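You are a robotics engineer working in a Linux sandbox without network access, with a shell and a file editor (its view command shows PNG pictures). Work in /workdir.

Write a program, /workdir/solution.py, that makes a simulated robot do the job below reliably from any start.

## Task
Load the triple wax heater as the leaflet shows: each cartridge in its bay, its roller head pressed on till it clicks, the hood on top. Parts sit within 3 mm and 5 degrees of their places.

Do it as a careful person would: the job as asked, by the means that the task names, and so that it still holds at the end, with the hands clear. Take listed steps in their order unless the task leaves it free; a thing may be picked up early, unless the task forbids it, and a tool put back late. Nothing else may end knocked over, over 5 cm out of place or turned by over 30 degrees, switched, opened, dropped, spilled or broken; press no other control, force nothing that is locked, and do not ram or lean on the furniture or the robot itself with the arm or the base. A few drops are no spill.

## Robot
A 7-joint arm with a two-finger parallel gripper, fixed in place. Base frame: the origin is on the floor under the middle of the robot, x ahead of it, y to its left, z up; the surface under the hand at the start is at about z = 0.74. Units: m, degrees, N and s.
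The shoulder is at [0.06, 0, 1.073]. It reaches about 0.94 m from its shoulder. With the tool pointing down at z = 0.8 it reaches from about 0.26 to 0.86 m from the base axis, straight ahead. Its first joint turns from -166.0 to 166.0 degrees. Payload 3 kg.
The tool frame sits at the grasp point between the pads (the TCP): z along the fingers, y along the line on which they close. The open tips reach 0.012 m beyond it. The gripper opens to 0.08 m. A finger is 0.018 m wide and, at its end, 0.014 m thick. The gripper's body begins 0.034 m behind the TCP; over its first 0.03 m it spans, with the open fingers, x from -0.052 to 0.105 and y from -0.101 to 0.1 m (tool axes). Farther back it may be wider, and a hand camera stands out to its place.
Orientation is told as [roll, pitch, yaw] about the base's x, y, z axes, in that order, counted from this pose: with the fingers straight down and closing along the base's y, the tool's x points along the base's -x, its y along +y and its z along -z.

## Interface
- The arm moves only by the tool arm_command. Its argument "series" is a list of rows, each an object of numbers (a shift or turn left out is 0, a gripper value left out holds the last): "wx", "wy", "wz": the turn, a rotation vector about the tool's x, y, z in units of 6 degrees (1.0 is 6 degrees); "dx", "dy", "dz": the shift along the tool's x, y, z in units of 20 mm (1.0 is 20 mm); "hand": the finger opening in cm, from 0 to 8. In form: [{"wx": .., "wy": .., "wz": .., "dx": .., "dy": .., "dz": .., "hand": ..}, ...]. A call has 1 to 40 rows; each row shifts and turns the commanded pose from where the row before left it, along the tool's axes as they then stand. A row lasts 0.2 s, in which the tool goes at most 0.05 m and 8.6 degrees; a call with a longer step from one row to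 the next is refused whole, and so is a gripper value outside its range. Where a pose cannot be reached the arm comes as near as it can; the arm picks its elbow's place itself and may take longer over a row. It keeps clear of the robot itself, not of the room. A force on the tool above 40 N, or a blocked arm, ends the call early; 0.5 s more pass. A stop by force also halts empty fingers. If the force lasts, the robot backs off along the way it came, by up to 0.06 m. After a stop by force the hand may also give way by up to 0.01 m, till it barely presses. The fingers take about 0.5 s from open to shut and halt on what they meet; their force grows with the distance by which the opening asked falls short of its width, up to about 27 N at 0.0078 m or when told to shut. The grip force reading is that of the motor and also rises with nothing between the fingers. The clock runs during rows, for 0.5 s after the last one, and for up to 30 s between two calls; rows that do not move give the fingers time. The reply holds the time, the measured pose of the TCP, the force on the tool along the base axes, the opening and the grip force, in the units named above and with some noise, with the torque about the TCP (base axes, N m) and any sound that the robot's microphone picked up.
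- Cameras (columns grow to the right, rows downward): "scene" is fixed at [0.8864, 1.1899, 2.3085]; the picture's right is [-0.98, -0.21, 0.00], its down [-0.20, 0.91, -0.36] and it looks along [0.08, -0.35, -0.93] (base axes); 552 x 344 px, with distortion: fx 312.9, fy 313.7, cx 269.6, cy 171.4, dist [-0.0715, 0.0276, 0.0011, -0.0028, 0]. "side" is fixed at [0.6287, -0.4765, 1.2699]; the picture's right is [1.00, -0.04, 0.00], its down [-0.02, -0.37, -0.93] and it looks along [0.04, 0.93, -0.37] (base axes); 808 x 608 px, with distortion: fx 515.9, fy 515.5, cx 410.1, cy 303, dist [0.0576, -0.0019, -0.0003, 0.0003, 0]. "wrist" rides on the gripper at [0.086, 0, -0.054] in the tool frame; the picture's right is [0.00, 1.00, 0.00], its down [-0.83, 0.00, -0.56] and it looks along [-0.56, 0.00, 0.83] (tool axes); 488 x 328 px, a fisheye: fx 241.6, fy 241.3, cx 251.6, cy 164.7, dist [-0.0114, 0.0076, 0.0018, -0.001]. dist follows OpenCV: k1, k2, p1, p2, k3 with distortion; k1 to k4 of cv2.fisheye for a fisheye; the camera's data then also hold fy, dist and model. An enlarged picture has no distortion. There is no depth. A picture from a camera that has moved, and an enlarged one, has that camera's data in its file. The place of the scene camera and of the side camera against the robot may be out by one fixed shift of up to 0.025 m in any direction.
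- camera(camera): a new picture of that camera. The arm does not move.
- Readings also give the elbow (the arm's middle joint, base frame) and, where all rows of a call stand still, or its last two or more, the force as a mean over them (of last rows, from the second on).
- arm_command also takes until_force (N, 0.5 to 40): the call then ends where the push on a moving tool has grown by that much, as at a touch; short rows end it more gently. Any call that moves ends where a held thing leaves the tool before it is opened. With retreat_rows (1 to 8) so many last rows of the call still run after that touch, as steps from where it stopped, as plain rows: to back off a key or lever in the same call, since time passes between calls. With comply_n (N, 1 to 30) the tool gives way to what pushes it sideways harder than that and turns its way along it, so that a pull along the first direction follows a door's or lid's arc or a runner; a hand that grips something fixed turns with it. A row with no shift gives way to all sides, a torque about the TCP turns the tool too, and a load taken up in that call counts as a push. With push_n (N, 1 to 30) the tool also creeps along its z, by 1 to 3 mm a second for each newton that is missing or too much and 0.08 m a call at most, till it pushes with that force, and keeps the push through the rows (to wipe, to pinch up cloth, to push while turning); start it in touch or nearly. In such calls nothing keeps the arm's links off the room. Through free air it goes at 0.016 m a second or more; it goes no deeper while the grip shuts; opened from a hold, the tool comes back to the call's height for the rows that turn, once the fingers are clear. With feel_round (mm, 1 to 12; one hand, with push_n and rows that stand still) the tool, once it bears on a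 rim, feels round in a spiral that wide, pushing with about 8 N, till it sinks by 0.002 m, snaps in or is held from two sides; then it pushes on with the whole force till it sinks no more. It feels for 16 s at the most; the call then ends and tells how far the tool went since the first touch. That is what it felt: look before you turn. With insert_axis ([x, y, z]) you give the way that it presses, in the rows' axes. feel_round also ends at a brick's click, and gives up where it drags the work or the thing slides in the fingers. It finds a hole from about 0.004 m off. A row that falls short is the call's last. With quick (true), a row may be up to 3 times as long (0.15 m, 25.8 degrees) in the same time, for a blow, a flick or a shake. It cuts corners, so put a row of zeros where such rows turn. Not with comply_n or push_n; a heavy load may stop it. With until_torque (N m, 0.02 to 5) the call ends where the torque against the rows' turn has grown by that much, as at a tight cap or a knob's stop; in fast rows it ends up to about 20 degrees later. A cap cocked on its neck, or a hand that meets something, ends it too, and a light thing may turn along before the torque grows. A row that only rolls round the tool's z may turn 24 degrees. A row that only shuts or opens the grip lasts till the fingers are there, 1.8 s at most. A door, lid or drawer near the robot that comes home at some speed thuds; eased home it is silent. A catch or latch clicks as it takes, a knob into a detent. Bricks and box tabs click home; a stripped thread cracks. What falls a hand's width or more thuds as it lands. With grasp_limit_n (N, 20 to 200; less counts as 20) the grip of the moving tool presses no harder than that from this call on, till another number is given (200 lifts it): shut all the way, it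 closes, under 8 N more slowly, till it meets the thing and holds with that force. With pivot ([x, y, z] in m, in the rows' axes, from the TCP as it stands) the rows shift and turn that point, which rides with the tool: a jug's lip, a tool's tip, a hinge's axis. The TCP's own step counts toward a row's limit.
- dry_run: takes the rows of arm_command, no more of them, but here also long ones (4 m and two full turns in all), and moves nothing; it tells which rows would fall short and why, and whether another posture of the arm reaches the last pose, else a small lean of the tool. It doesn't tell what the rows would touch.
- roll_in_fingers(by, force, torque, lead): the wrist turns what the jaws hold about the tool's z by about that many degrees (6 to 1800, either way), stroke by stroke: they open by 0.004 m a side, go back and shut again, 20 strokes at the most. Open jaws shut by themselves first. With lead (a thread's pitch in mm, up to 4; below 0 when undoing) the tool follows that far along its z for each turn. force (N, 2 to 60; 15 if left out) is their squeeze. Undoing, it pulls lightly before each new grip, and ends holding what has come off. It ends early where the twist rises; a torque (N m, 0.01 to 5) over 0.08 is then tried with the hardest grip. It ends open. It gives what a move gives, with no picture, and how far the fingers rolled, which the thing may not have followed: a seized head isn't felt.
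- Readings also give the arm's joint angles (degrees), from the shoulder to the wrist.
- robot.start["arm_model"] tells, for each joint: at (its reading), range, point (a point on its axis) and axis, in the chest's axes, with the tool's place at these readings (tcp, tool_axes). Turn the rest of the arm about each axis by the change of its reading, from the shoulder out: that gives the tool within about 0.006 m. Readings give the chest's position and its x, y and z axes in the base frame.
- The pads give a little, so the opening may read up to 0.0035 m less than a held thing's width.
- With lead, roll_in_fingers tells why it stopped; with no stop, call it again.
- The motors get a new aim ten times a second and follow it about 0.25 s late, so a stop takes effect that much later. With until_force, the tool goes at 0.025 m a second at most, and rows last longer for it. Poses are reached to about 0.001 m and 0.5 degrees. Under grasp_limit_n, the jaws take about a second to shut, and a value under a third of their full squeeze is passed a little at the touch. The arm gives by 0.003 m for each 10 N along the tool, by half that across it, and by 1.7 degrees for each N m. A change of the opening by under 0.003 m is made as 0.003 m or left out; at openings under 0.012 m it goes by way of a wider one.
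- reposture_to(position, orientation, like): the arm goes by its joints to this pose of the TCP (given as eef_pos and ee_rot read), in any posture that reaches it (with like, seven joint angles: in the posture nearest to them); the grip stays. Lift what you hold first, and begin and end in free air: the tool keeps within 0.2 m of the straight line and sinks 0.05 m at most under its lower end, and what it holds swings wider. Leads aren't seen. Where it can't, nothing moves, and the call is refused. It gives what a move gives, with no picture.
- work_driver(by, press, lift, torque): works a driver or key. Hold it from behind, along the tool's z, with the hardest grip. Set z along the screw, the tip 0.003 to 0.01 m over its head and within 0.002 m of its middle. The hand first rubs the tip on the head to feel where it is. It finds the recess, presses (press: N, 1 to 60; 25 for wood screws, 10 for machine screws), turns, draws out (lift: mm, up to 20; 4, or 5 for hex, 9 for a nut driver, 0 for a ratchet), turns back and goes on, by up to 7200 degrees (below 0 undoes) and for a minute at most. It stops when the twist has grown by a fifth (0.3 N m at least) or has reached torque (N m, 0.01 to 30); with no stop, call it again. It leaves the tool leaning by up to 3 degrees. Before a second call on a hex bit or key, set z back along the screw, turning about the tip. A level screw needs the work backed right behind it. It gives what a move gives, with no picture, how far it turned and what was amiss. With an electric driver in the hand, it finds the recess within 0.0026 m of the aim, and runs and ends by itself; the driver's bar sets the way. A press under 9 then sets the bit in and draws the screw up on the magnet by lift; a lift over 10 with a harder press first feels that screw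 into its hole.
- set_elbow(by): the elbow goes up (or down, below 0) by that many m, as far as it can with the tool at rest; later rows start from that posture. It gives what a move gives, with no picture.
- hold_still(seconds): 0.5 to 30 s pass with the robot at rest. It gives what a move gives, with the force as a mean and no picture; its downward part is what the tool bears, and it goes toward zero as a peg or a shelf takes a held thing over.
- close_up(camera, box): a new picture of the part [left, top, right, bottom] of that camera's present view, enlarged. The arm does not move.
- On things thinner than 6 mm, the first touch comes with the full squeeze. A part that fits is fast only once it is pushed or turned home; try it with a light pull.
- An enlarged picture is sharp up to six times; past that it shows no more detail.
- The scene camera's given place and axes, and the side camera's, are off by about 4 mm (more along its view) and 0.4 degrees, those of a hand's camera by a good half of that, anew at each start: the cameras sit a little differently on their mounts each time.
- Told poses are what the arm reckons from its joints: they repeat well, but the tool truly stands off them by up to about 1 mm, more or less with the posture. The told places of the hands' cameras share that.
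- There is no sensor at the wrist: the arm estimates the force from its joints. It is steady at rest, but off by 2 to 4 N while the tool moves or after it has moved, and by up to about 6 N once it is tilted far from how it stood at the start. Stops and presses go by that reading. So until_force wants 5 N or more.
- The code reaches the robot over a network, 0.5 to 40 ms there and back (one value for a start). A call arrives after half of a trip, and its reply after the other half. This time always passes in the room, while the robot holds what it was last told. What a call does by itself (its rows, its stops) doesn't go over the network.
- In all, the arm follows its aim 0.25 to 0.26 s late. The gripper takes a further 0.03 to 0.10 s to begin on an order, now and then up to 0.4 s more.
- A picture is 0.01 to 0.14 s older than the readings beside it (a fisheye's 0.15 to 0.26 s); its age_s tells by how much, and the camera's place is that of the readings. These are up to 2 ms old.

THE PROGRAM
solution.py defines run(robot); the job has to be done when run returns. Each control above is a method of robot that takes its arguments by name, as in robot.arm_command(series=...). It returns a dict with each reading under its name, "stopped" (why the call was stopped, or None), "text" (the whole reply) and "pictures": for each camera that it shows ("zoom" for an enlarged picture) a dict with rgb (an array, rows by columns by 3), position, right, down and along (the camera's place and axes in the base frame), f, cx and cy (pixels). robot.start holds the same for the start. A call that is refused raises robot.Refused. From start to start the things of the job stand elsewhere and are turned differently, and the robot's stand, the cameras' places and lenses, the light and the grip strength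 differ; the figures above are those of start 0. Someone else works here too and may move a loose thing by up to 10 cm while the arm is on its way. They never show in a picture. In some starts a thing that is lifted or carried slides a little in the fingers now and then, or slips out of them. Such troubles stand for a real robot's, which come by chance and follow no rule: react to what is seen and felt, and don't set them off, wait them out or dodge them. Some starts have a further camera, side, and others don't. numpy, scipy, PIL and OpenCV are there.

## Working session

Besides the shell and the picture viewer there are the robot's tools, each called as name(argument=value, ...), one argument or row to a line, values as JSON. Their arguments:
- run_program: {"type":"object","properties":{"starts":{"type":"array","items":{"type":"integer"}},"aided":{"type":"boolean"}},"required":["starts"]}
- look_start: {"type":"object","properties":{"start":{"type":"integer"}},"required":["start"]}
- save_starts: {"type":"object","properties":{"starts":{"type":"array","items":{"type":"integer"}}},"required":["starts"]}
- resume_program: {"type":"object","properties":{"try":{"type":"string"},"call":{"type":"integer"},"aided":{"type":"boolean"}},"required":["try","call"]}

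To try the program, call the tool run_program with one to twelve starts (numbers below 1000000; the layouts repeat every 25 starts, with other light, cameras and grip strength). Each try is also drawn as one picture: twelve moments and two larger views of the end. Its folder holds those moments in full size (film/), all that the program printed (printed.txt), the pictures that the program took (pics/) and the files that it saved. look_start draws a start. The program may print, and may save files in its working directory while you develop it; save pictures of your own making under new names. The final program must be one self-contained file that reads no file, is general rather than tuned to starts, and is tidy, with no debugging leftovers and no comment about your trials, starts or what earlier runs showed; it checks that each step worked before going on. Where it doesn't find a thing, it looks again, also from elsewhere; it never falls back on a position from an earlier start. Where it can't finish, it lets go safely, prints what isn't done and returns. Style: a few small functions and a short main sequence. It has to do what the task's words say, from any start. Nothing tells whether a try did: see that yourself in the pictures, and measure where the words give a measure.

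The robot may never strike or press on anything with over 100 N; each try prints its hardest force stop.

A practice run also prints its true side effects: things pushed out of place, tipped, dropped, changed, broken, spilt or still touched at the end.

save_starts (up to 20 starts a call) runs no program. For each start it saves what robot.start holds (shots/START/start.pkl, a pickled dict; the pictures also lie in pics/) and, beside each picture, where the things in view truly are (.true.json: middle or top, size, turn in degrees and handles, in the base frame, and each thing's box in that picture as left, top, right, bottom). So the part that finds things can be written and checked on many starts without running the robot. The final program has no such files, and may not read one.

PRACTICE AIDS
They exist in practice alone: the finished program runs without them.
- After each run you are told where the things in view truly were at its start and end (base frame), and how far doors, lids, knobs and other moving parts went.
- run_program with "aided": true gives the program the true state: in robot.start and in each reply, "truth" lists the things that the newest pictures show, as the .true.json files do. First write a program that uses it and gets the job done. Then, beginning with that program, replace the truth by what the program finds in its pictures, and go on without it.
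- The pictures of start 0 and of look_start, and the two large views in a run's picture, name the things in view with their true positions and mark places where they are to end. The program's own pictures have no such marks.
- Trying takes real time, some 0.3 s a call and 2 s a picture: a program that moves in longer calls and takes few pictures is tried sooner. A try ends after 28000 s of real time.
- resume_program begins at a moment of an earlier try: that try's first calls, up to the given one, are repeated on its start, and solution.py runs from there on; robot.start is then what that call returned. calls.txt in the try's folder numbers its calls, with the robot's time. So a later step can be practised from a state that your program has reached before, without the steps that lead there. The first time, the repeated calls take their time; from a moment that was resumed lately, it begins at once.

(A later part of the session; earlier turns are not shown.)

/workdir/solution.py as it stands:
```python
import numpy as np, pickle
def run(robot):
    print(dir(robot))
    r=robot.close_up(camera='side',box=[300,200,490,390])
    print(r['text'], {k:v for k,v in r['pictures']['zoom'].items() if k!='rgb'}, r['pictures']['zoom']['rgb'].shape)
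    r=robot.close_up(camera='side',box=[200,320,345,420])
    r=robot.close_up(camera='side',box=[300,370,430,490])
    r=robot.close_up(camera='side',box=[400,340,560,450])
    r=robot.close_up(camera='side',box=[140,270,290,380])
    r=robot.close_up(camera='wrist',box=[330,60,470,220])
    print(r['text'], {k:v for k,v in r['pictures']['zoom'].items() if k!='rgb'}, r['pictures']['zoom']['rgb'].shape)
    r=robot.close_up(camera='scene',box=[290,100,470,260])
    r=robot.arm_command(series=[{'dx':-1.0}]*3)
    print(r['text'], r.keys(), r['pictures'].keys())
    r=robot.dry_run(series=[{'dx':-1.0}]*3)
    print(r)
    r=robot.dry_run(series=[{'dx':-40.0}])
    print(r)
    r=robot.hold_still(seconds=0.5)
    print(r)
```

run_program(
  starts=[0],
)

```text
start 0: the program ran to its end; ended at 2 s after 11 calls; force stops 0; side effects: none; picture: runs/004_start0/film.png
truly, at the start (base frame, m): triple wax heater middle [0.414, 0.416, 0.782], turned -37.0 degrees; honey wax cartridge middle [0.272, 0.661, 0.803], turned -45.0 degrees; rose wax cartridge middle [0.192, 0.577, 0.752], turned -59.0 degrees; aloe wax cartridge middle [0.09, 0.796, 0.752], turned 34.0 degrees; clear hood middle [0.789, 0.278, 0.797], turned 2.0 degrees; wide roller head middle [0.639, 0.166, 0.751], turned 142.0 degrees; narrow roller head middle [0.537, 0.28, 0.757], turned -163.0 degrees; medium roller head middle [0.59, 0.347, 0.76], turned -30.0 degrees; cartridge board middle [0.272, 0.661, 0.752], turned -45.0 degrees
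truly, at the end (base frame, m): triple wax heater middle [0.414, 0.416, 0.782], turned -37.0 degrees; honey wax cartridge middle [0.272, 0.661, 0.803], turned -45.0 degrees; rose wax cartridge middle [0.192, 0.577, 0.752], turned -59.0 degrees; aloe wax cartridge middle [0.09, 0.796, 0.752], turned 34.0 degrees; clear hood middle [0.789, 0.278, 0.797], turned 2.0 degrees; wide roller head middle [0.639, 0.166, 0.751], turned 142.0 degrees; narrow roller head middle [0.537, 0.28, 0.757], turned -163.0 degrees; medium roller head middle [0.59, 0.347, 0.76], turned -30.0 degrees; cartridge board middle [0.272, 0.661, 0.752], turned -45.0 degrees
 cy of its own {'position': array([ 0.6287, -0.4765,  1.2699]), 'right': array([ 0.999, -0.044,  0.   ]), 'down': array([-0.0161, -0.3651, -0.9308]), 'along': array([ 0.0409,  0.9299, -0.3655]), 'f': 1655.6, 'cx': 452.2, 'cy': 330.0, 'age_s': 0.059} (609, 808, 3)
1.86 times; it has an f, cx and cy of its own {'position': array([0.0683, 0.3852, 1.0711]), 'right': array([ 6.e-04,  1.e+00, -4.e-04]), 'down': array([ 8.263e-01, -3.000e-04,  5.632e-01]), 'along': array([ 5.632e-01, -7.000e-04, -8.263e-01]), 'f': 450.1, 'cx': -152.3, 'cy': 322.3, 'age_s': 0.188} (488, 488, 3)
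clock: 1.4
eef_pos: [0.2144, 0.3851, 1.0171]
ee_rot: [0.0, 0.1, 0.0]
force: [-0.5, 0.4, 0.7]
torque: [0.1, -0.23, 0.15]
grip_width: 0.08
gripper_force: 0.0
joint angles: [70.6, -19.0, -2.5, 147.5, -0.9, 51.5, 68.8]
elbow: [0.055, -0.025, 1.3991]
joints allow a turn about the tool's z of: [50.0, -320.0]
chest position: [-0.0, 0.0, 1.073]
chest axes: [[1.0, 0.0, 0.0], [0.0, 1.0, -0.0001], [0.0, 0.0001, 1.0]] dict_keys(['stopped', 'text', 'clock', 'eef_pos', 'ee_rot', 'force', 'torque', 'grip_width', 'gripper_force', 'joint angles', 'elbow', "joints allow a turn about the tool's z of", 'chest position', 'chest axes', 'pictures']) dict_keys([])
{'stopped': None, 'text': 'every row is in reach', 'every row is in reach': '', 'pictures': {}}
{'stopped': None, 'text': 'would fall short: row 1 (row 1: the arm is stretched; short by 0.262 m and 0.0 degrees; no clear posture reaches the last pose from here)', 'would fall short': 'row 1 (row 1: the arm is stretched; short by 0.262 m and 0.0 degrees; no clear posture reaches the last pose from here)', 'pictures': {}}
{'stopped': None, 'text': 'clock: 2.5\neef_pos: [0.2141, 0.3849, 1.017]\nee_rot: [0.0, 0.0, 0.0]\nforce: [-0.3, 0.1, 0.6]\nmean force: [-0.31, 0.11, 0.62]\ntorque: [0.15, -0.2, 0.15]\ngrip_width: 0.08\ngripper_force: 0.1\njoint angles: [70.6, -19.1, -2.4, 147.6, -1.0, 51.4, 69.0]\nelbow: [0.055, -0.025, 1.3991]\nchest position: [-0.0, -0.0001, 1.073]\nchest axes: [[1.0, 0.0, 0.0], [0.0, 1.0, 0.0], [0.0, 0.0, 1.0]]', 'clock': 2.5, 'eef_pos': [0.2141, 0.3849, 1.017], 'ee_rot': [0.0, 0.0, 0.0], 'force': [-0.3, 0.1, 0.6], 'mean force': [-0.31, 0.11, 0.62], 'torque': [0.15, -0.2, 0.15], 'grip_width': 0.08, 'gripper_force': 0.1, 'joint angles': [70.6, -19.1, -2.4, 147.6, -1.0, 51.4, 69.0], 'elbow': [0.055, -0.025, 1.3991], 'chest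 position': [-0.0, -0.0001, 1.073], 'chest axes': [[1.0, 0.0, 0.0], [0.0, 1.0, 0.0], [0.0, 0.0, 1.0]], 'pictures': {}}
```

View /workdir/v/side0.png

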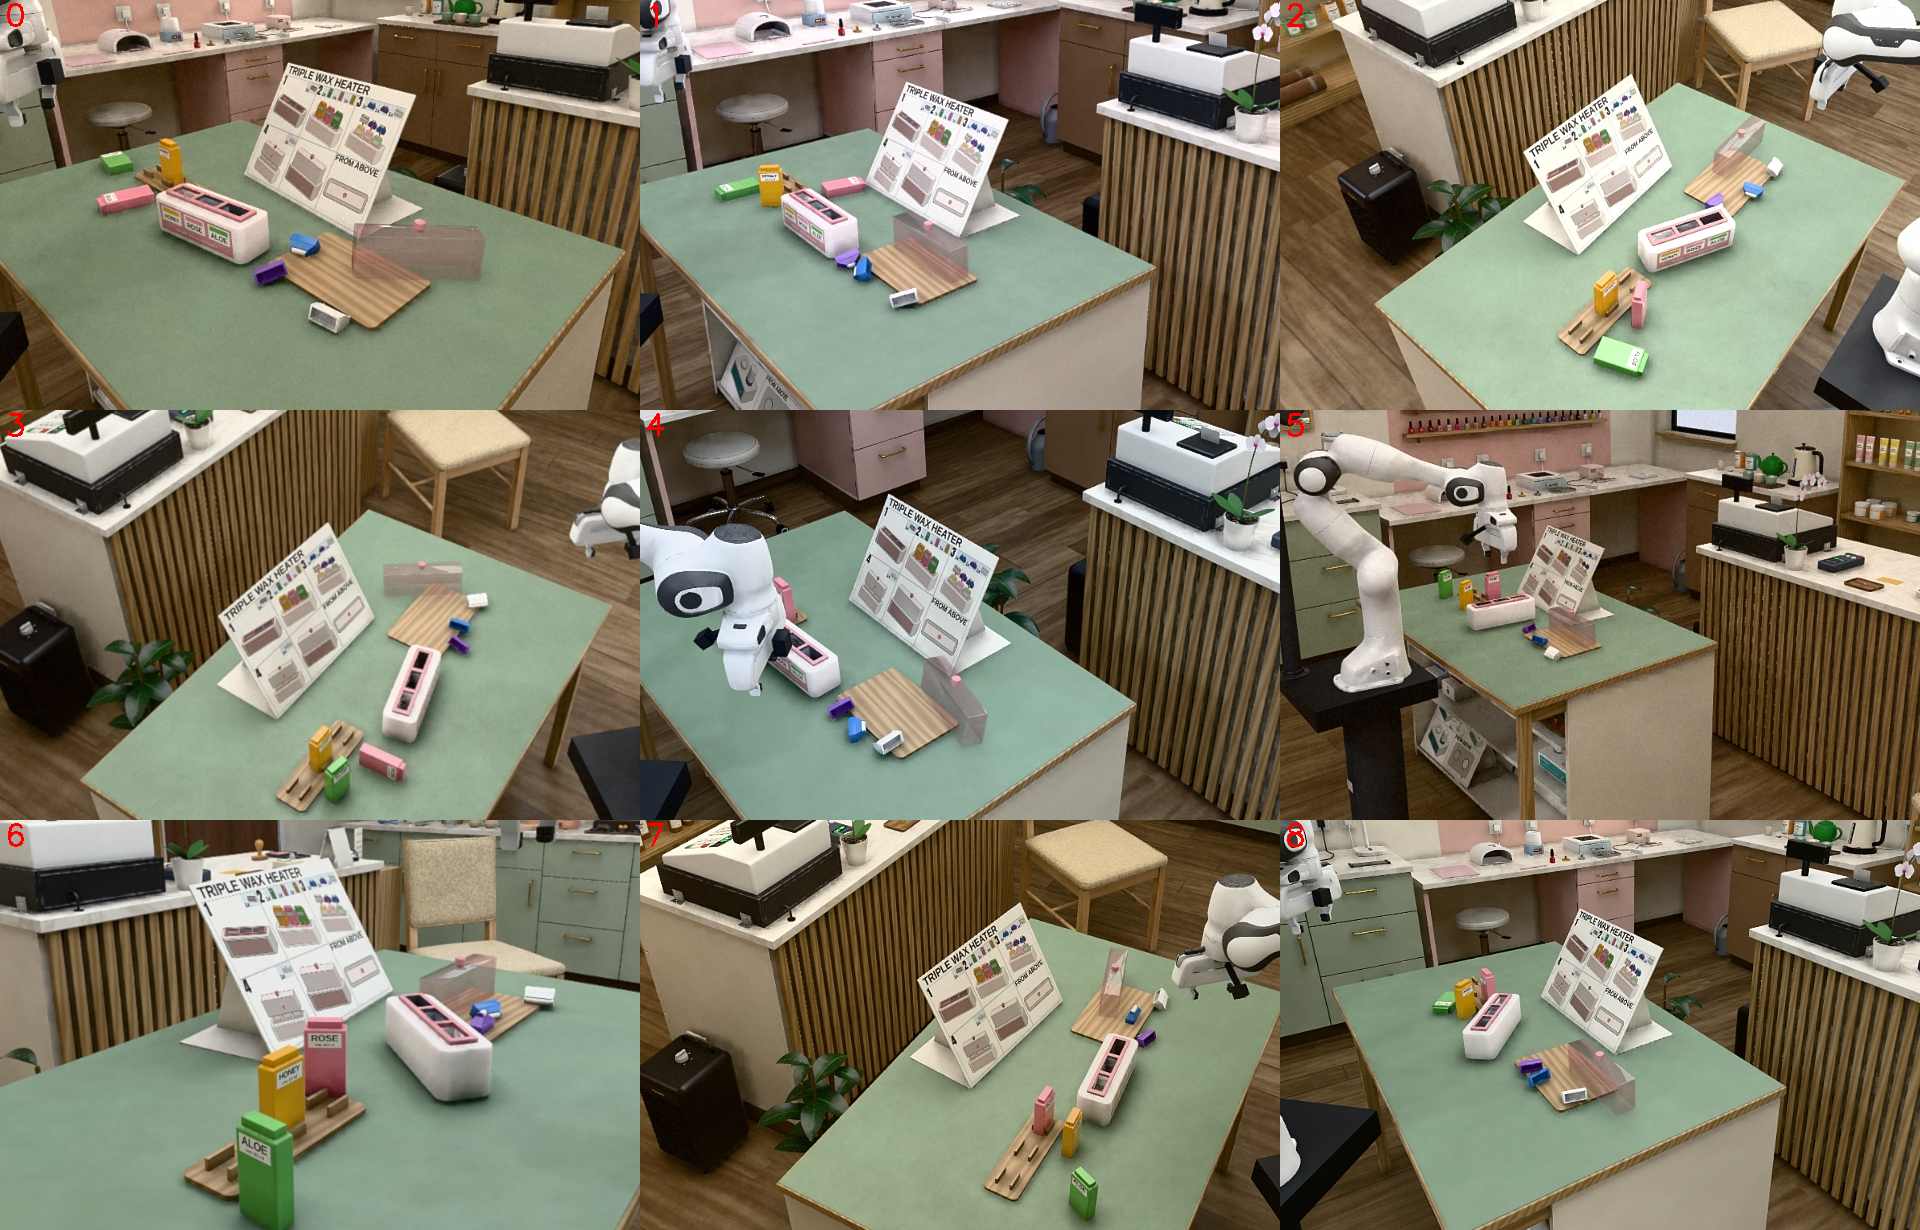

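```bash
cd /workdir; ls -R runs/004_start0; cat runs/004_start0/calls.txt; head -c 1500 runs/004_start0/printed.txt
```

```text
runs/004_start0:
calls.txt
film
film.png
pics
printed.txt
solution.py

runs/004_start0/film:
00_0s.png
01_0s.png
02_0s.png
03_0s.png
04_0s.png
05_0s.png
06_2s.png
07_2s.png
08_2s.png
09_2s.png
10_2s.png
11_2s.png

runs/004_start0/pics:
000_scene.json
000_scene.png
000_side.json
000_side.png
000_wrist.json
000_wrist.png
001_zoom.json
001_zoom.png
002_zoom.json
002_zoom.png
003_zoom.json
003_zoom.png
004_zoom.json
004_zoom.png
005_zoom.json
005_zoom.png
006_zoom.json
006_zoom.png
007_zoom.json
007_zoom.png
1 0.1 s close_up
2 0.1 s close_up
3 0.1 s close_up
4 0.2 s close_up
5 0.2 s close_up
6 0.2 s close_up
7 0.3 s close_up
8 1.4 s arm_command
9 1.4 s dry_run
10 1.4 s dry_run
11 2.5 s hold_still
['Refused', '__class__', '__copy__', '__deepcopy__', '__delattr__', '__dict__', '__dir__', '__doc__', '__eq__', '__firstlineno__', '__format__', '__ge__', '__getattr__', '__getattribute__', '__getstate__', '__gt__', '__hash__', '__init__', '__init_subclass__', '__le__', '__lt__', '__module__', '__ne__', '__new__', '__reduce__', '__reduce_ex__', '__repr__', '__setattr__', '__sizeof__', '__static_attributes__', '__str__', '__subclasshook__', '__weakref__', '_answer', '_n', 'start']
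3.21 times; it has an f, cx and cy of its own {'position': array([ 0.6287, -0.4765,  1.2699]), 'right': array([ 0.999, -0.044,  0.   ]), 'down': array([-0.0161, -0.3651, -0.9308]), 'along': array([ 0.0409,  0.9299, -0.3655]), 'f': 1655.6, 'cx': 452.2, 'cy': 330.0, 'age_s': 0.059} (609, 808, 3)
1.86 times; it has an f, cx and cy of its own {'position': array([0.0683, 0.3852, 1.0711]), 'right': array([ 6.e-04,  1.e+00, -4.e-04]), 'down': array([ 8.263e-01, -3.000e-04,  5.632e-01]), 'along': array([ 5.632e-01, -7.000e-04, -8.263e-01]), 'f': 450.1, 'cx': -152.3, 'cy': 322.3, 'age_s': 0.188} (488, 488, 3)
clock: 1.4
eef_pos: [0.2144, 0.3851, 1.0171]
ee_rot: [0.0, 0.1, 0.0]
force: [-0.5, 0.4, 0.7]
torque: [0.1, -0.23, 0.15]
grip_width: 0.08
gripper_force: 0.0
joint angles: [70.6, -19.0, -2.5, 147.5, -0.9, 51.5, 68.8]
elbow: [0.055, -0.025, 1.3991]
joints allow a turn about the tool's z of: [50.0, -320.0]
chest position: [-0.0, 0.0, 1.073]
chest axes: [[1.0, 0.0, 0.0], [0.0, 1.0, -0.0001], [0.0, 0.0001, 1.0
```

View /workdir/runs/004_start0/pics/001_zoom.png

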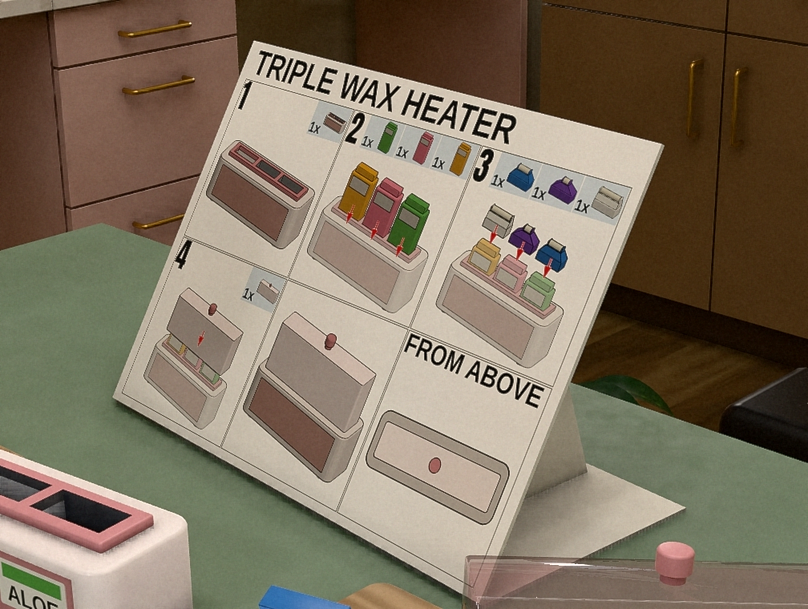

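View /workdir/runs/004_start0/pics/002_zoom.png

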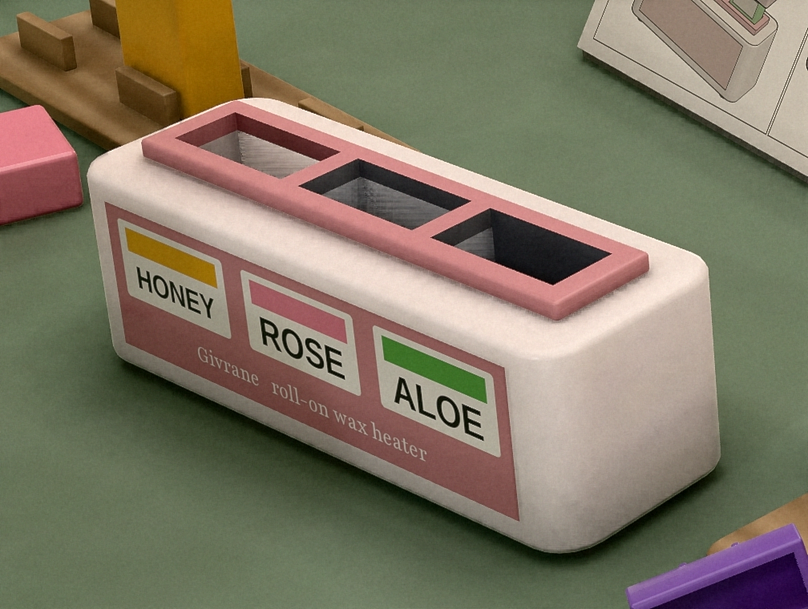

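View /workdir/runs/004_start0/pics/003_zoom.png

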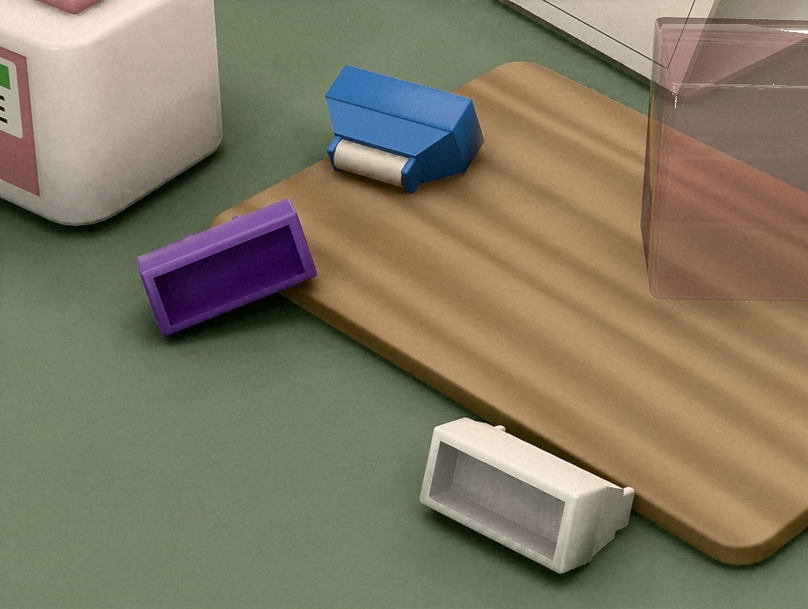

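View /workdir/runs/004_start0/film.png

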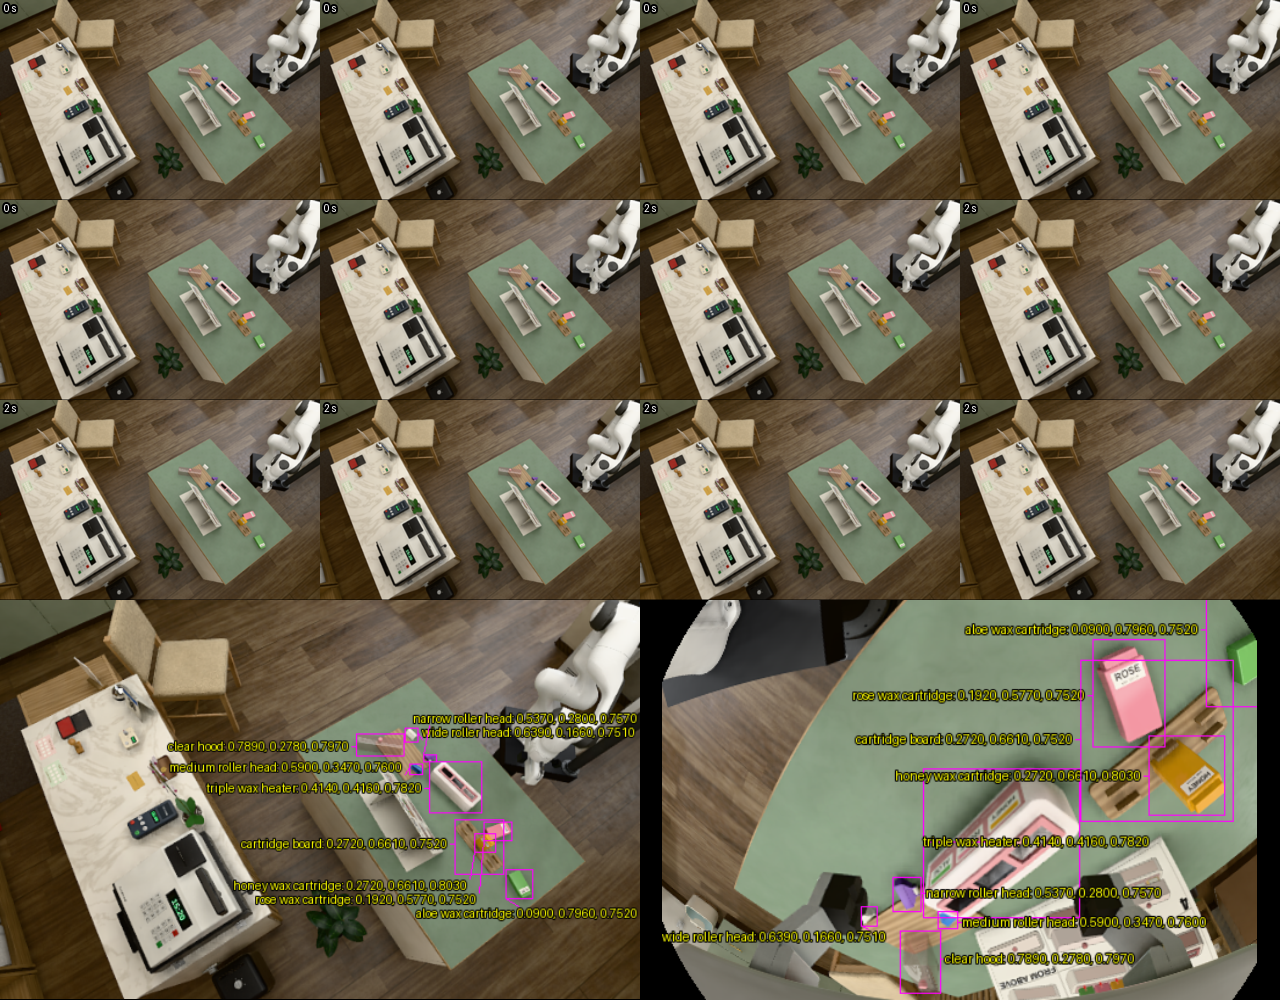

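```bash
cd /workdir; cat > explib.py <<'E'
import numpy as np, pickle, time
from scipy.spatial.transform import Rotation as Rot
R0=np.diag([-1.,1,-1])
def rv(v): return Rot.from_rotvec(v).as_matrix()
def Rz(a): return rv([0,0,np.radians(a)])
def Ry(a): return rv([0,np.radians(a),0])
def Rx(a): return rv([np.radians(a),0,0])
def pose(r): return np.array(r['eef_pos']), Rot.from_euler('xyz',r['ee_rot'],degrees=True).as_matrix()@R0
def rows(p,R,p1,R1,v=0.045,w=8.0,hand=None):
    d=Rot.from_matrix(R.T@R1).as_rotvec(); n=int(max(1,np.ceil(max(np.linalg.norm(p1-p)/v,np.degrees(np.linalg.norm(d))/w))))
    out=[]
    for i in range(n):
        Ri=R@rv(d*i/n); s=Ri.T@(p1-p)/n/0.02; t=np.degrees(d)/n/6
        r=dict(dx=s[0],dy=s[1],dz=s[2],wx=t[0],wy=t[1],wz=t[2])
        if hand is not None: r['hand']=hand
        out.append({k:float(x) for k,x in r.items()})
    return out
class A:
    def __init__(s,robot): s.robot=robot; s.r=robot.start; s.log=[]
    def go(s,p1,R1=None,hand=None,v=0.045,w=8.0,**kw):
        p,R=pose(s.r); R1=R if R1 is None else R1; p1=np.array(p1,float)
        rr=rows(p,R,p1,R1,v,w,hand)
        for i in range(0,len(rr),40):
            t=time.time(); s.r=s.robot.arm_command(series=rr[i:i+40],**kw)
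        p,R=pose(s.r)
        print('go',np.round(p1,4),'err',np.round((p-p1)*1e3,1),np.round(np.degrees(Rot.from_matrix(R@R1.T).as_rotvec()),1),s.r['stopped'],s.r['joint angles'],s.r['force'],s.r['grip_width'],'t %.1f %.1f'%(s.r['clock'],time.time()-t))
        return s.r
    def hand(s,cm,**kw):
        s.r=s.robot.arm_command(series=[{'hand':cm}],**kw); print('hand',s.r['grip_width'],s.r['gripper_force'],s.r['force']); return s.r
    def pic(s,cam='wrist',box=None,tag=''):
        t=time.time()
        r=s.robot.camera(camera=cam) if box is None else s.robot.close_up(camera=cam,box=[int(b) for b in box])
        P=list(r['pictures'].values())[0]
        s.log.append(dict(pic=P,tag=tag,r={k:v for k,v in s.r.items() if k!='pictures'},truth=r.get('truth'),cam=cam))
        print('pic',len(s.log),tag,'%.1f'%(time.time()-t))
        return P
    def save(s): pickle.dump(s.log,open('log.pkl','wb'))
CAM=np.array([0.086,0,-0.054]); AL=np.array([-0.5632,0,0.8263])
def lookpose(target,dist,yaw,tilt):
    R=Rz(yaw)@R0@Ry(tilt)
    return np.array(target)-R@(CAM+AL*dist),R
E
cat explib.py - > solution.py <<'E'
def run(robot):
    a=A(robot)
    S=robot.start['pictures']['side']
    def sbox(p,h):
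        d=np.array(p)-S['position']; z=d@S['along']; u=S['cx']+S['f']*(d@S['right'])/z; v=S['cy']+S['f']*(d@S['down'])/z; k=h*S['f']/z
        return [u-k,v-k,u+k,v+k]
    a.go([0.35,0.15,1.1],R0)
    c=np.array([0.63,-0.08,1.12])
    for yaw,tilt,h in [(0,0,8),(0,0,0),(90,0,0),(90,0,8),(-90,0,3),(-45,0,3),(0,40,3),(0,-40,3)]:
        R=Rz(yaw)@R0@Ry(tilt)
        a.go(c,R,hand=h); robot.hold_still(seconds=0.5)
        a.pic('side',sbox(c-R[:,2]*0.07,0.13),'grip %d %d %d'%(yaw,tilt,h))
    a.go([0.45,0.2,1.05],R0,hand=8)
    T={'heater':([0.414,0.416,0.80],0.25,0.14),'wide':([0.639,0.166,0.751],0.17,0.04),'narrow':([0.537,0.28,0.757],0.19,0.04),'medium':([0.59,0.347,0.76],0.19,0.04),'hood':([0.789,0.278,0.797],0.3,0.13),'rose':([0.192,0.577,0.752],0.22,0.07),'honey':([0.272,0.661,0.803],0.22,0.07),'aloe':([0.09,0.796,0.752],0.22,0.07)}
    for n in ['hood','wide','narrow','medium','heater','rose','honey','aloe']:
        t,d,h=T[n]; az=np.degrees(np.arctan2(t[1],t[0]))
        for dy,tilt in ([(0,0),(-70,0),(70,0),(0,30)] if n not in('hood','aloe') else [(0,-15),(30,-15),(0,10)]):
            p,R=lookpose(t,d,az+dy,tilt)
            cur=pose(a.r)[0]
            a.go([cur[0],cur[1],max(cur[2],1.0)]); a.go([p[0],p[1],max(p[2],1.0)],R); a.go(p,R); robot.hold_still(seconds=0.5)
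            k=241.6*np.arctan(h/d)
            a.pic('wrist',[251.6-k,164.7-k,251.6+k,164.7+k],'%s %d %d'%(n,dy,tilt))
    a.save()
E
```

```text
(no output)
```

run_program(
  starts=[0],
  aided=true,
)

```text
start 0: the program ran to its end; ended at 210 s after 176 calls; force stops 0; side effects: none; picture: runs/005_start0/film.png
truly, at the start (base frame, m): triple wax heater middle [0.414, 0.416, 0.782], turned -37.0 degrees; honey wax cartridge middle [0.272, 0.661, 0.803], turned -45.0 degrees; rose wax cartridge middle [0.192, 0.577, 0.752], turned -59.0 degrees; aloe wax cartridge middle [0.09, 0.796, 0.752], turned 34.0 degrees; clear hood middle [0.789, 0.278, 0.797], turned 2.0 degrees; wide roller head middle [0.639, 0.166, 0.751], turned 142.0 degrees; narrow roller head middle [0.537, 0.28, 0.757], turned -163.0 degrees; medium roller head middle [0.59, 0.347, 0.76], turned -30.0 degrees; cartridge board middle [0.272, 0.661, 0.752], turned -45.0 degrees
truly, at the end (base frame, m): triple wax heater middle [0.414, 0.416, 0.782], turned -37.0 degrees; honey wax cartridge middle [0.272, 0.661, 0.803], turned -45.0 degrees; rose wax cartridge middle [0.192, 0.577, 0.752], turned -59.0 degrees; aloe wax cartridge middle [0.09, 0.796, 0.752], turned 34.0 degrees; clear hood middle [0.789, 0.278, 0.797], turned 2.0 degrees; wide roller head middle [0.639, 0.166, 0.751], turned 142.0 degrees; narrow roller head middle [0.537, 0.28, 0.757], turned -163.0 degrees; medium roller head middle [0.59, 0.347, 0.76], turned -30.0 degrees; cartridge board middle [0.272, 0.661, 0.752], turned -45.0 degrees
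 0.2, 1.3] 0.08 t 180.8 2.5
go [0.2341 0.6626 0.9308] err [-0.3 -0.4  0. ] [-0.2  0.2  0.1] None [98.9, 35.6, -28.4, 93.2, 19.6, 56.4, 66.2] [-1.6, 0.1, 2.6] 0.08 t 181.9 1.2
pic 33 honey -70 0 0.7
go [0.2338 0.6622 1.    ] err [0.6 0.1 0.7] [-0.  -0.1  0. ] None [99.0, 30.8, -29.3, 89.8, 16.3, 63.9, 68.1] [-1.0, 0.1, 1.7] 0.08 t 183.8 1.0
go [0.3    0.6355 1.    ] err [-0.3  0.1  0.4] [ 0.1  0.  -0.1] None [76.6, 26.6, -8.7, 92.3, 4.4, 61.2, -70.8] [-0.6, 0.2, 1.3] 0.08 t 188.0 6.1
go [0.3    0.6355 0.9308] err [0.2 0.6 0.8] [ 0.2 -0.1 -0.1] None [77.3, 31.4, -9.3, 95.5, 6.0, 53.4, -71.8] [-1.8, -0.6, 1.4] 0.08 t 188.9 1.6
pic 34 honey 70 0 0.5
go [0.3002 0.6361 1.    ] err [-0.1 -1.  -0.8] [-0.1 -0.1 -0. ] None [76.8, 26.7, -8.9, 92.5, 4.5, 61.0, -70.9] [-1.2, 1.1, 0.7] 0.08 t 190.9 0.9
go [0.2838 0.6897 1.    ] err [  3.8 -17.8  -0.5] [ 9.4  1.9 20.6] None [75.2, 65.7, -12.8, 22.8, 8.2, 113.3, -19.8] [-0.7, 0.6, 0.4] 0.08 t 193.2 1.8
go [0.2838 0.6897 0.9326] err [  4.  -18.7  65.6] [ 9.2  2.  20.1] None [75.1, 66.0, -12.8, 22.4, 8.4, 113.6, -19.4] [-0.9, 1.1, 1.1] 0.08 t 194.1 1.0
pic 35 honey 0 30 0.6
go [0.2878 0.671  1.    ] err [-0.6  0.1 -0.8] [-0.  -0.   0.1] None [75.5, 64.4, -12.9, 25.2, 8.3, 112.5, -19.6] [-0.6, 0.6, 0.2] 0.08 t 195.8 0.7
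go [0.0822 0.7268 1.    ] err [ 1.2 -0.6  0.8] [-0.2  0.  -0. ] None [100.7, 28.5, -14.4, 94.5, 8.0, 43.2, 0.3] [-0.5, -0.8, 1.3] 0.08 t 197.9 2.8
go [0.0822 0.7268 0.8656] err [-1.1  0.6  0.7] [0.1 0.2 0.1] None [99.1, 40.2, -11.8, 96.6, 12.0, 29.2, -2.2] [-0.3, -1.0, 1.8] 0.08 t 199.2 2.4
pic 36 aloe 0 -15 0.8
go [0.0811 0.7274 1.    ] err [-0.3 -0.3 -0.7] [-0.1  0.   0. ] None [101.9, 28.8, -15.6, 94.5, 9.1, 42.9, -0.3] [-1.3, -1.8, 0.9] 0.08 t 201.5 1.7
go [0.1178 0.7321 1.    ] err [-0.4  0.7 -0.6] [ 0.2 -0.1  0.1] None [88.9, 30.2, -5.5, 90.5, 13.7, 46.8, -37.5] [-1.7, -0.6, 0.7] 0.08 t 202.9 2.1
go [0.1178 0.7321 0.8656] err [0.7 0.1 0.3] [ 0.2 -0.1 -0.2] None [87.8, 41.2, -3.5, 93.0, 16.9, 33.5, -41.1] [-1.3, 0.2, 2.0] 0.08 t 204.0 1.2
pic 37 aloe 30 -15 0.8
go [0.1185 0.7322 1.    ] err [-0.1 -0.4  0.4] [-0.1  0.   0. ] None [89.5, 30.1, -6.4, 90.6, 14.1, 47.1, -37.5] [0.3, -0.9, 1.1] 0.08 t 206.2 1.9
go [0.0883 0.781  1.    ] err [ 5.2 -9.5 -0.5] [4.4 0.8 5.1] None [90.0, 64.1, -9.8, 26.9, 9.6, 95.1, -3.2] [-0.9, 0.9, 0.7] 0.08 t 207.8 2.7
go [0.0883 0.781  0.8844] err [ 4.  -8.6 76.8] [2.8 0.5 3.5] None [89.5, 66.3, -7.1, 28.3, 7.0, 92.8, -1.0] [0.1, 0.4, 1.6] 0.08 t 208.7 1.4
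pic 38 aloe 0 10 0.6
```

```bash
cd /workdir; ls runs/005_start0; cat > mo.py <<'E'
import sys,pickle,cv2,numpy as np
def mont(ims,cols,out,w=None):
    H=max(i.shape[0] for i in ims); W=max(i.shape[1] for i in ims)
    ims=[cv2.copyMakeBorder(i,0,H-i.shape[0],0,W-i.shape[1],cv2.BORDER_CONSTANT) for i in ims]
    while len(ims)%cols: ims.append(ims[0]*0)
    im=np.vstack([np.hstack(ims[i:i+cols]) for i in range(0,len(ims),cols)])
    if w: im=cv2.resize(im,(w,int(im.shape[0]*w/im.shape[1])),interpolation=cv2.INTER_AREA)
    cv2.imwrite(out,im)
if __name__=='__main__':
    L=pickle.load(open(sys.argv[1],'rb')); idx=eval(sys.argv[2]); cols=int(sys.argv[3])
    ims=[]
    for i in idx:
        im=L[i]['pic']['rgb'][...,::-1].copy(); cv2.putText(im,'%d %s'%(i,L[i]['tag']),(4,16),0,0.55,(0,255,255),1); ims.append(im)
    mont(ims,cols,'v/m.png' if len(sys.argv)<5 else sys.argv[4])
E
python3 mo.py runs/005_start0/log.pkl "[0,1,2,3]" 2 v/a.png;  python3 mo.py runs/005_start0/log.pkl "range(11,23)" 4 v/b.png; head -30 runs/005_start0/printed.txt | cut -c1-200
```

```text
calls.txt
film
film.png
log.pkl
pics
printed.txt
solution.py
go [0.35 0.15 1.1 ] err [ 0.   0.3 -0.6] [ 0.2  0.2 -0. ] None [54.6, -45.8, -23.3, 151.8, -17.0, 72.3, 43.2] [-1.1, -1.0, 0.4] 0.08 t 2.2 1.7
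go [ 0.63 -0.08  1.12] err [ 0.2 -0.2  2.5] [0.1 0.  0. ] None [58.6, 8.1, -69.9, 107.0, 8.2, 70.4, -13.9] [0.3, -0.4, -0.2] 0.08 t 4.7 2.6
pic 1 grip 0 0 8 2.2
go [ 0.63 -0.08  1.12] err [-0.3  0.1 -0.2] [-0.5 -0.1 -0. ] None [59.0, 7.8, -69.9, 107.7, 7.3, 69.6, -13.2] [-0.2, -0.6, 0.0] 0.0 t 6.9 1.4
pic 2 grip 0 0 0 1.0
go [ 0.63 -0.08  1.12] err [-0.2  0.5 -0.1] [ 0.  -0.1  0.3] None [47.5, 5.3, -57.3, 107.6, 4.8, 69.5, -101.7] [-0.3, -1.3, 1.3] 0.0 t 10.9 3.5
pic 3 grip 90 0 0 1.0
go [ 0.63 -0.08  1.12] err [-0.1  0.  -0.1] [-0.  -0.1 -0.3] None [47.5, 5.4, -57.4, 107.6, 4.9, 69.5, -101.2] [-0.3, -1.2, 1.2] 0.08 t 12.7 0.6
pic 4 grip 90 0 8 0.9
go [ 0.63 -0.08  1.12] err [ 0.1 -0.3  0.3] [-0.   0.2 -0. ] None [68.5, 20.7, -85.4, 106.4, 21.5, 73.3, 66.8] [-0.7, -0.3, 1.3] 0.0298 t 18.9 4.2
pic 5 grip -90 0 3 1.0
go [ 0.63 -0.08  1.12] err [-0.1  0.8 -0.4] [ 0.2 -0.1  0.2] None [64.8, 12.1, -77.6, 107.2, 12.8, 70.7, 27.8] [-0.2, -1.3, 1.2] 0.0298 t 21.7 1.7
pic 6 grip -45 0 3 0.9
go [ 0.63 -0.08  1.12] err [-0.4 -2.   0.6] [ 0.1 -0.1 -0.1] None [21.1, 43.5, -48.4, 58.6, 16.3, 126.9, -23.4] [-0.4, -1.3, 0.8] 0.0298 t 24.9 2.7
pic 7 grip 0 40 3 1.0
go [ 0.63 -0.08  1.12] err [ 0.5  0.7 -1. ] [-0.   0.2  0.2] None [45.5, -16.9, -55.0, 138.0, -23.1, 13.5, 7.2] [-0.9, -1.7, 0.8] 0.0298 t 28.5 1.8
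pic 8 grip 0 -40 3 0.9
go [0.45 0.2  1.05] err [1.9 0.6 0.2] [-0.1 -0.1 -0.2] None [51.8, -18.6, -23.6, 140.3, -9.0, 57.2, 34.4] [-1.6, -0.2, 1.2] 0.08 t 32.4 2.3
go [0.4519 0.2006 1.0502] err [-0.9 -0.2  0.1] [0. 0. 0.] None [51.7, -18.9, -23.5, 140.5, -9.0, 57.2, 34.5] [-1.3, -0.7, 0.9] 0.08 t 33.9 1.3
go [0.6661 0.2347 1.    ] err [-0.1  0.8 -0.6] [ 0.2  0.4 -0. ] None [48.8, 17.4, -28.8, 113.6, 13.1, 36.9, -6.7] [-0.4, -0.4, 0.8] 0.08 t 35.4 1.3
go [0.6661 0.2347 0.9628] err [ 0.5 -0.6  0.2] [-0.2 -0.4  0. ] None [47.5, 20.5, -27.1, 115.4, 15.2, 31.7, -8.3] [-0.3, -0.4, 1.1] 0.08 t 36.4 0.8
pic 9 hood 0 -15 1.1
go [0.6666 0.2341 1.    ] err [-0.4 -0.1 -0.2] [-0.1 -0.   0.1] None [48.6, 17.0, -28.5, 114.2, 11.9, 35.9, -6.1] [-0.1, -1.0, 1.0] 0.08 t 38.1 0.6
go [0.7042 0.179  1.    ] err [-0.3  0.7  0.2] [0.5 0.4 0.3] None [32.2, 20.3, -19.8, 106.5, 23.1, 44.3, -50.7] [0.4, -0.3, 1.4] 0.08 t 39.5 1.2
go [0.7042 0.179  0.9628] err [ 1.2 -0.4  0.3] [ 0.1 -0.3 -0.3] None [31.5, 23.3, -18.5, 108.2, 25.0, 39.2, -52.0] [-0.8, -0.6, 0.8] 0.08 t 40.2 0.9
pic 10 hood 30 -15 0.7
go [0.7054 0.1786 1.    ] err [-0.7  0.1 -0.7] [-0.2  0.1 -0. ] None [32.0, 20.2, -19.4, 107.0, 22.2, 43.2, -49.6] [-0.7, 0.0, -0.8] 0.08 t 41.9 0.6
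go [0.7437 0.262  1.0024] err [ 0.3  0.2 -0.3] [-0.4  0.1 -0.1] None [33.9, 50.2, -24.4, 54.1, 17.6, 89.1, -5.1] [-1.0, -0.1, -0.2] 0.08 t 43.5 1.2
go [0.7437 0.262  1.0024] err [0.3 0.2 0.7] [ 0.3 -0.2  0.1] None [34.0, 49.5, -24.3, 55.2, 17.8, 88.3, -5.6] [-0.1, 0.1, 0.2] 0.08 t 44.2 0.8
pic 11 hood 0 10 0.6
```

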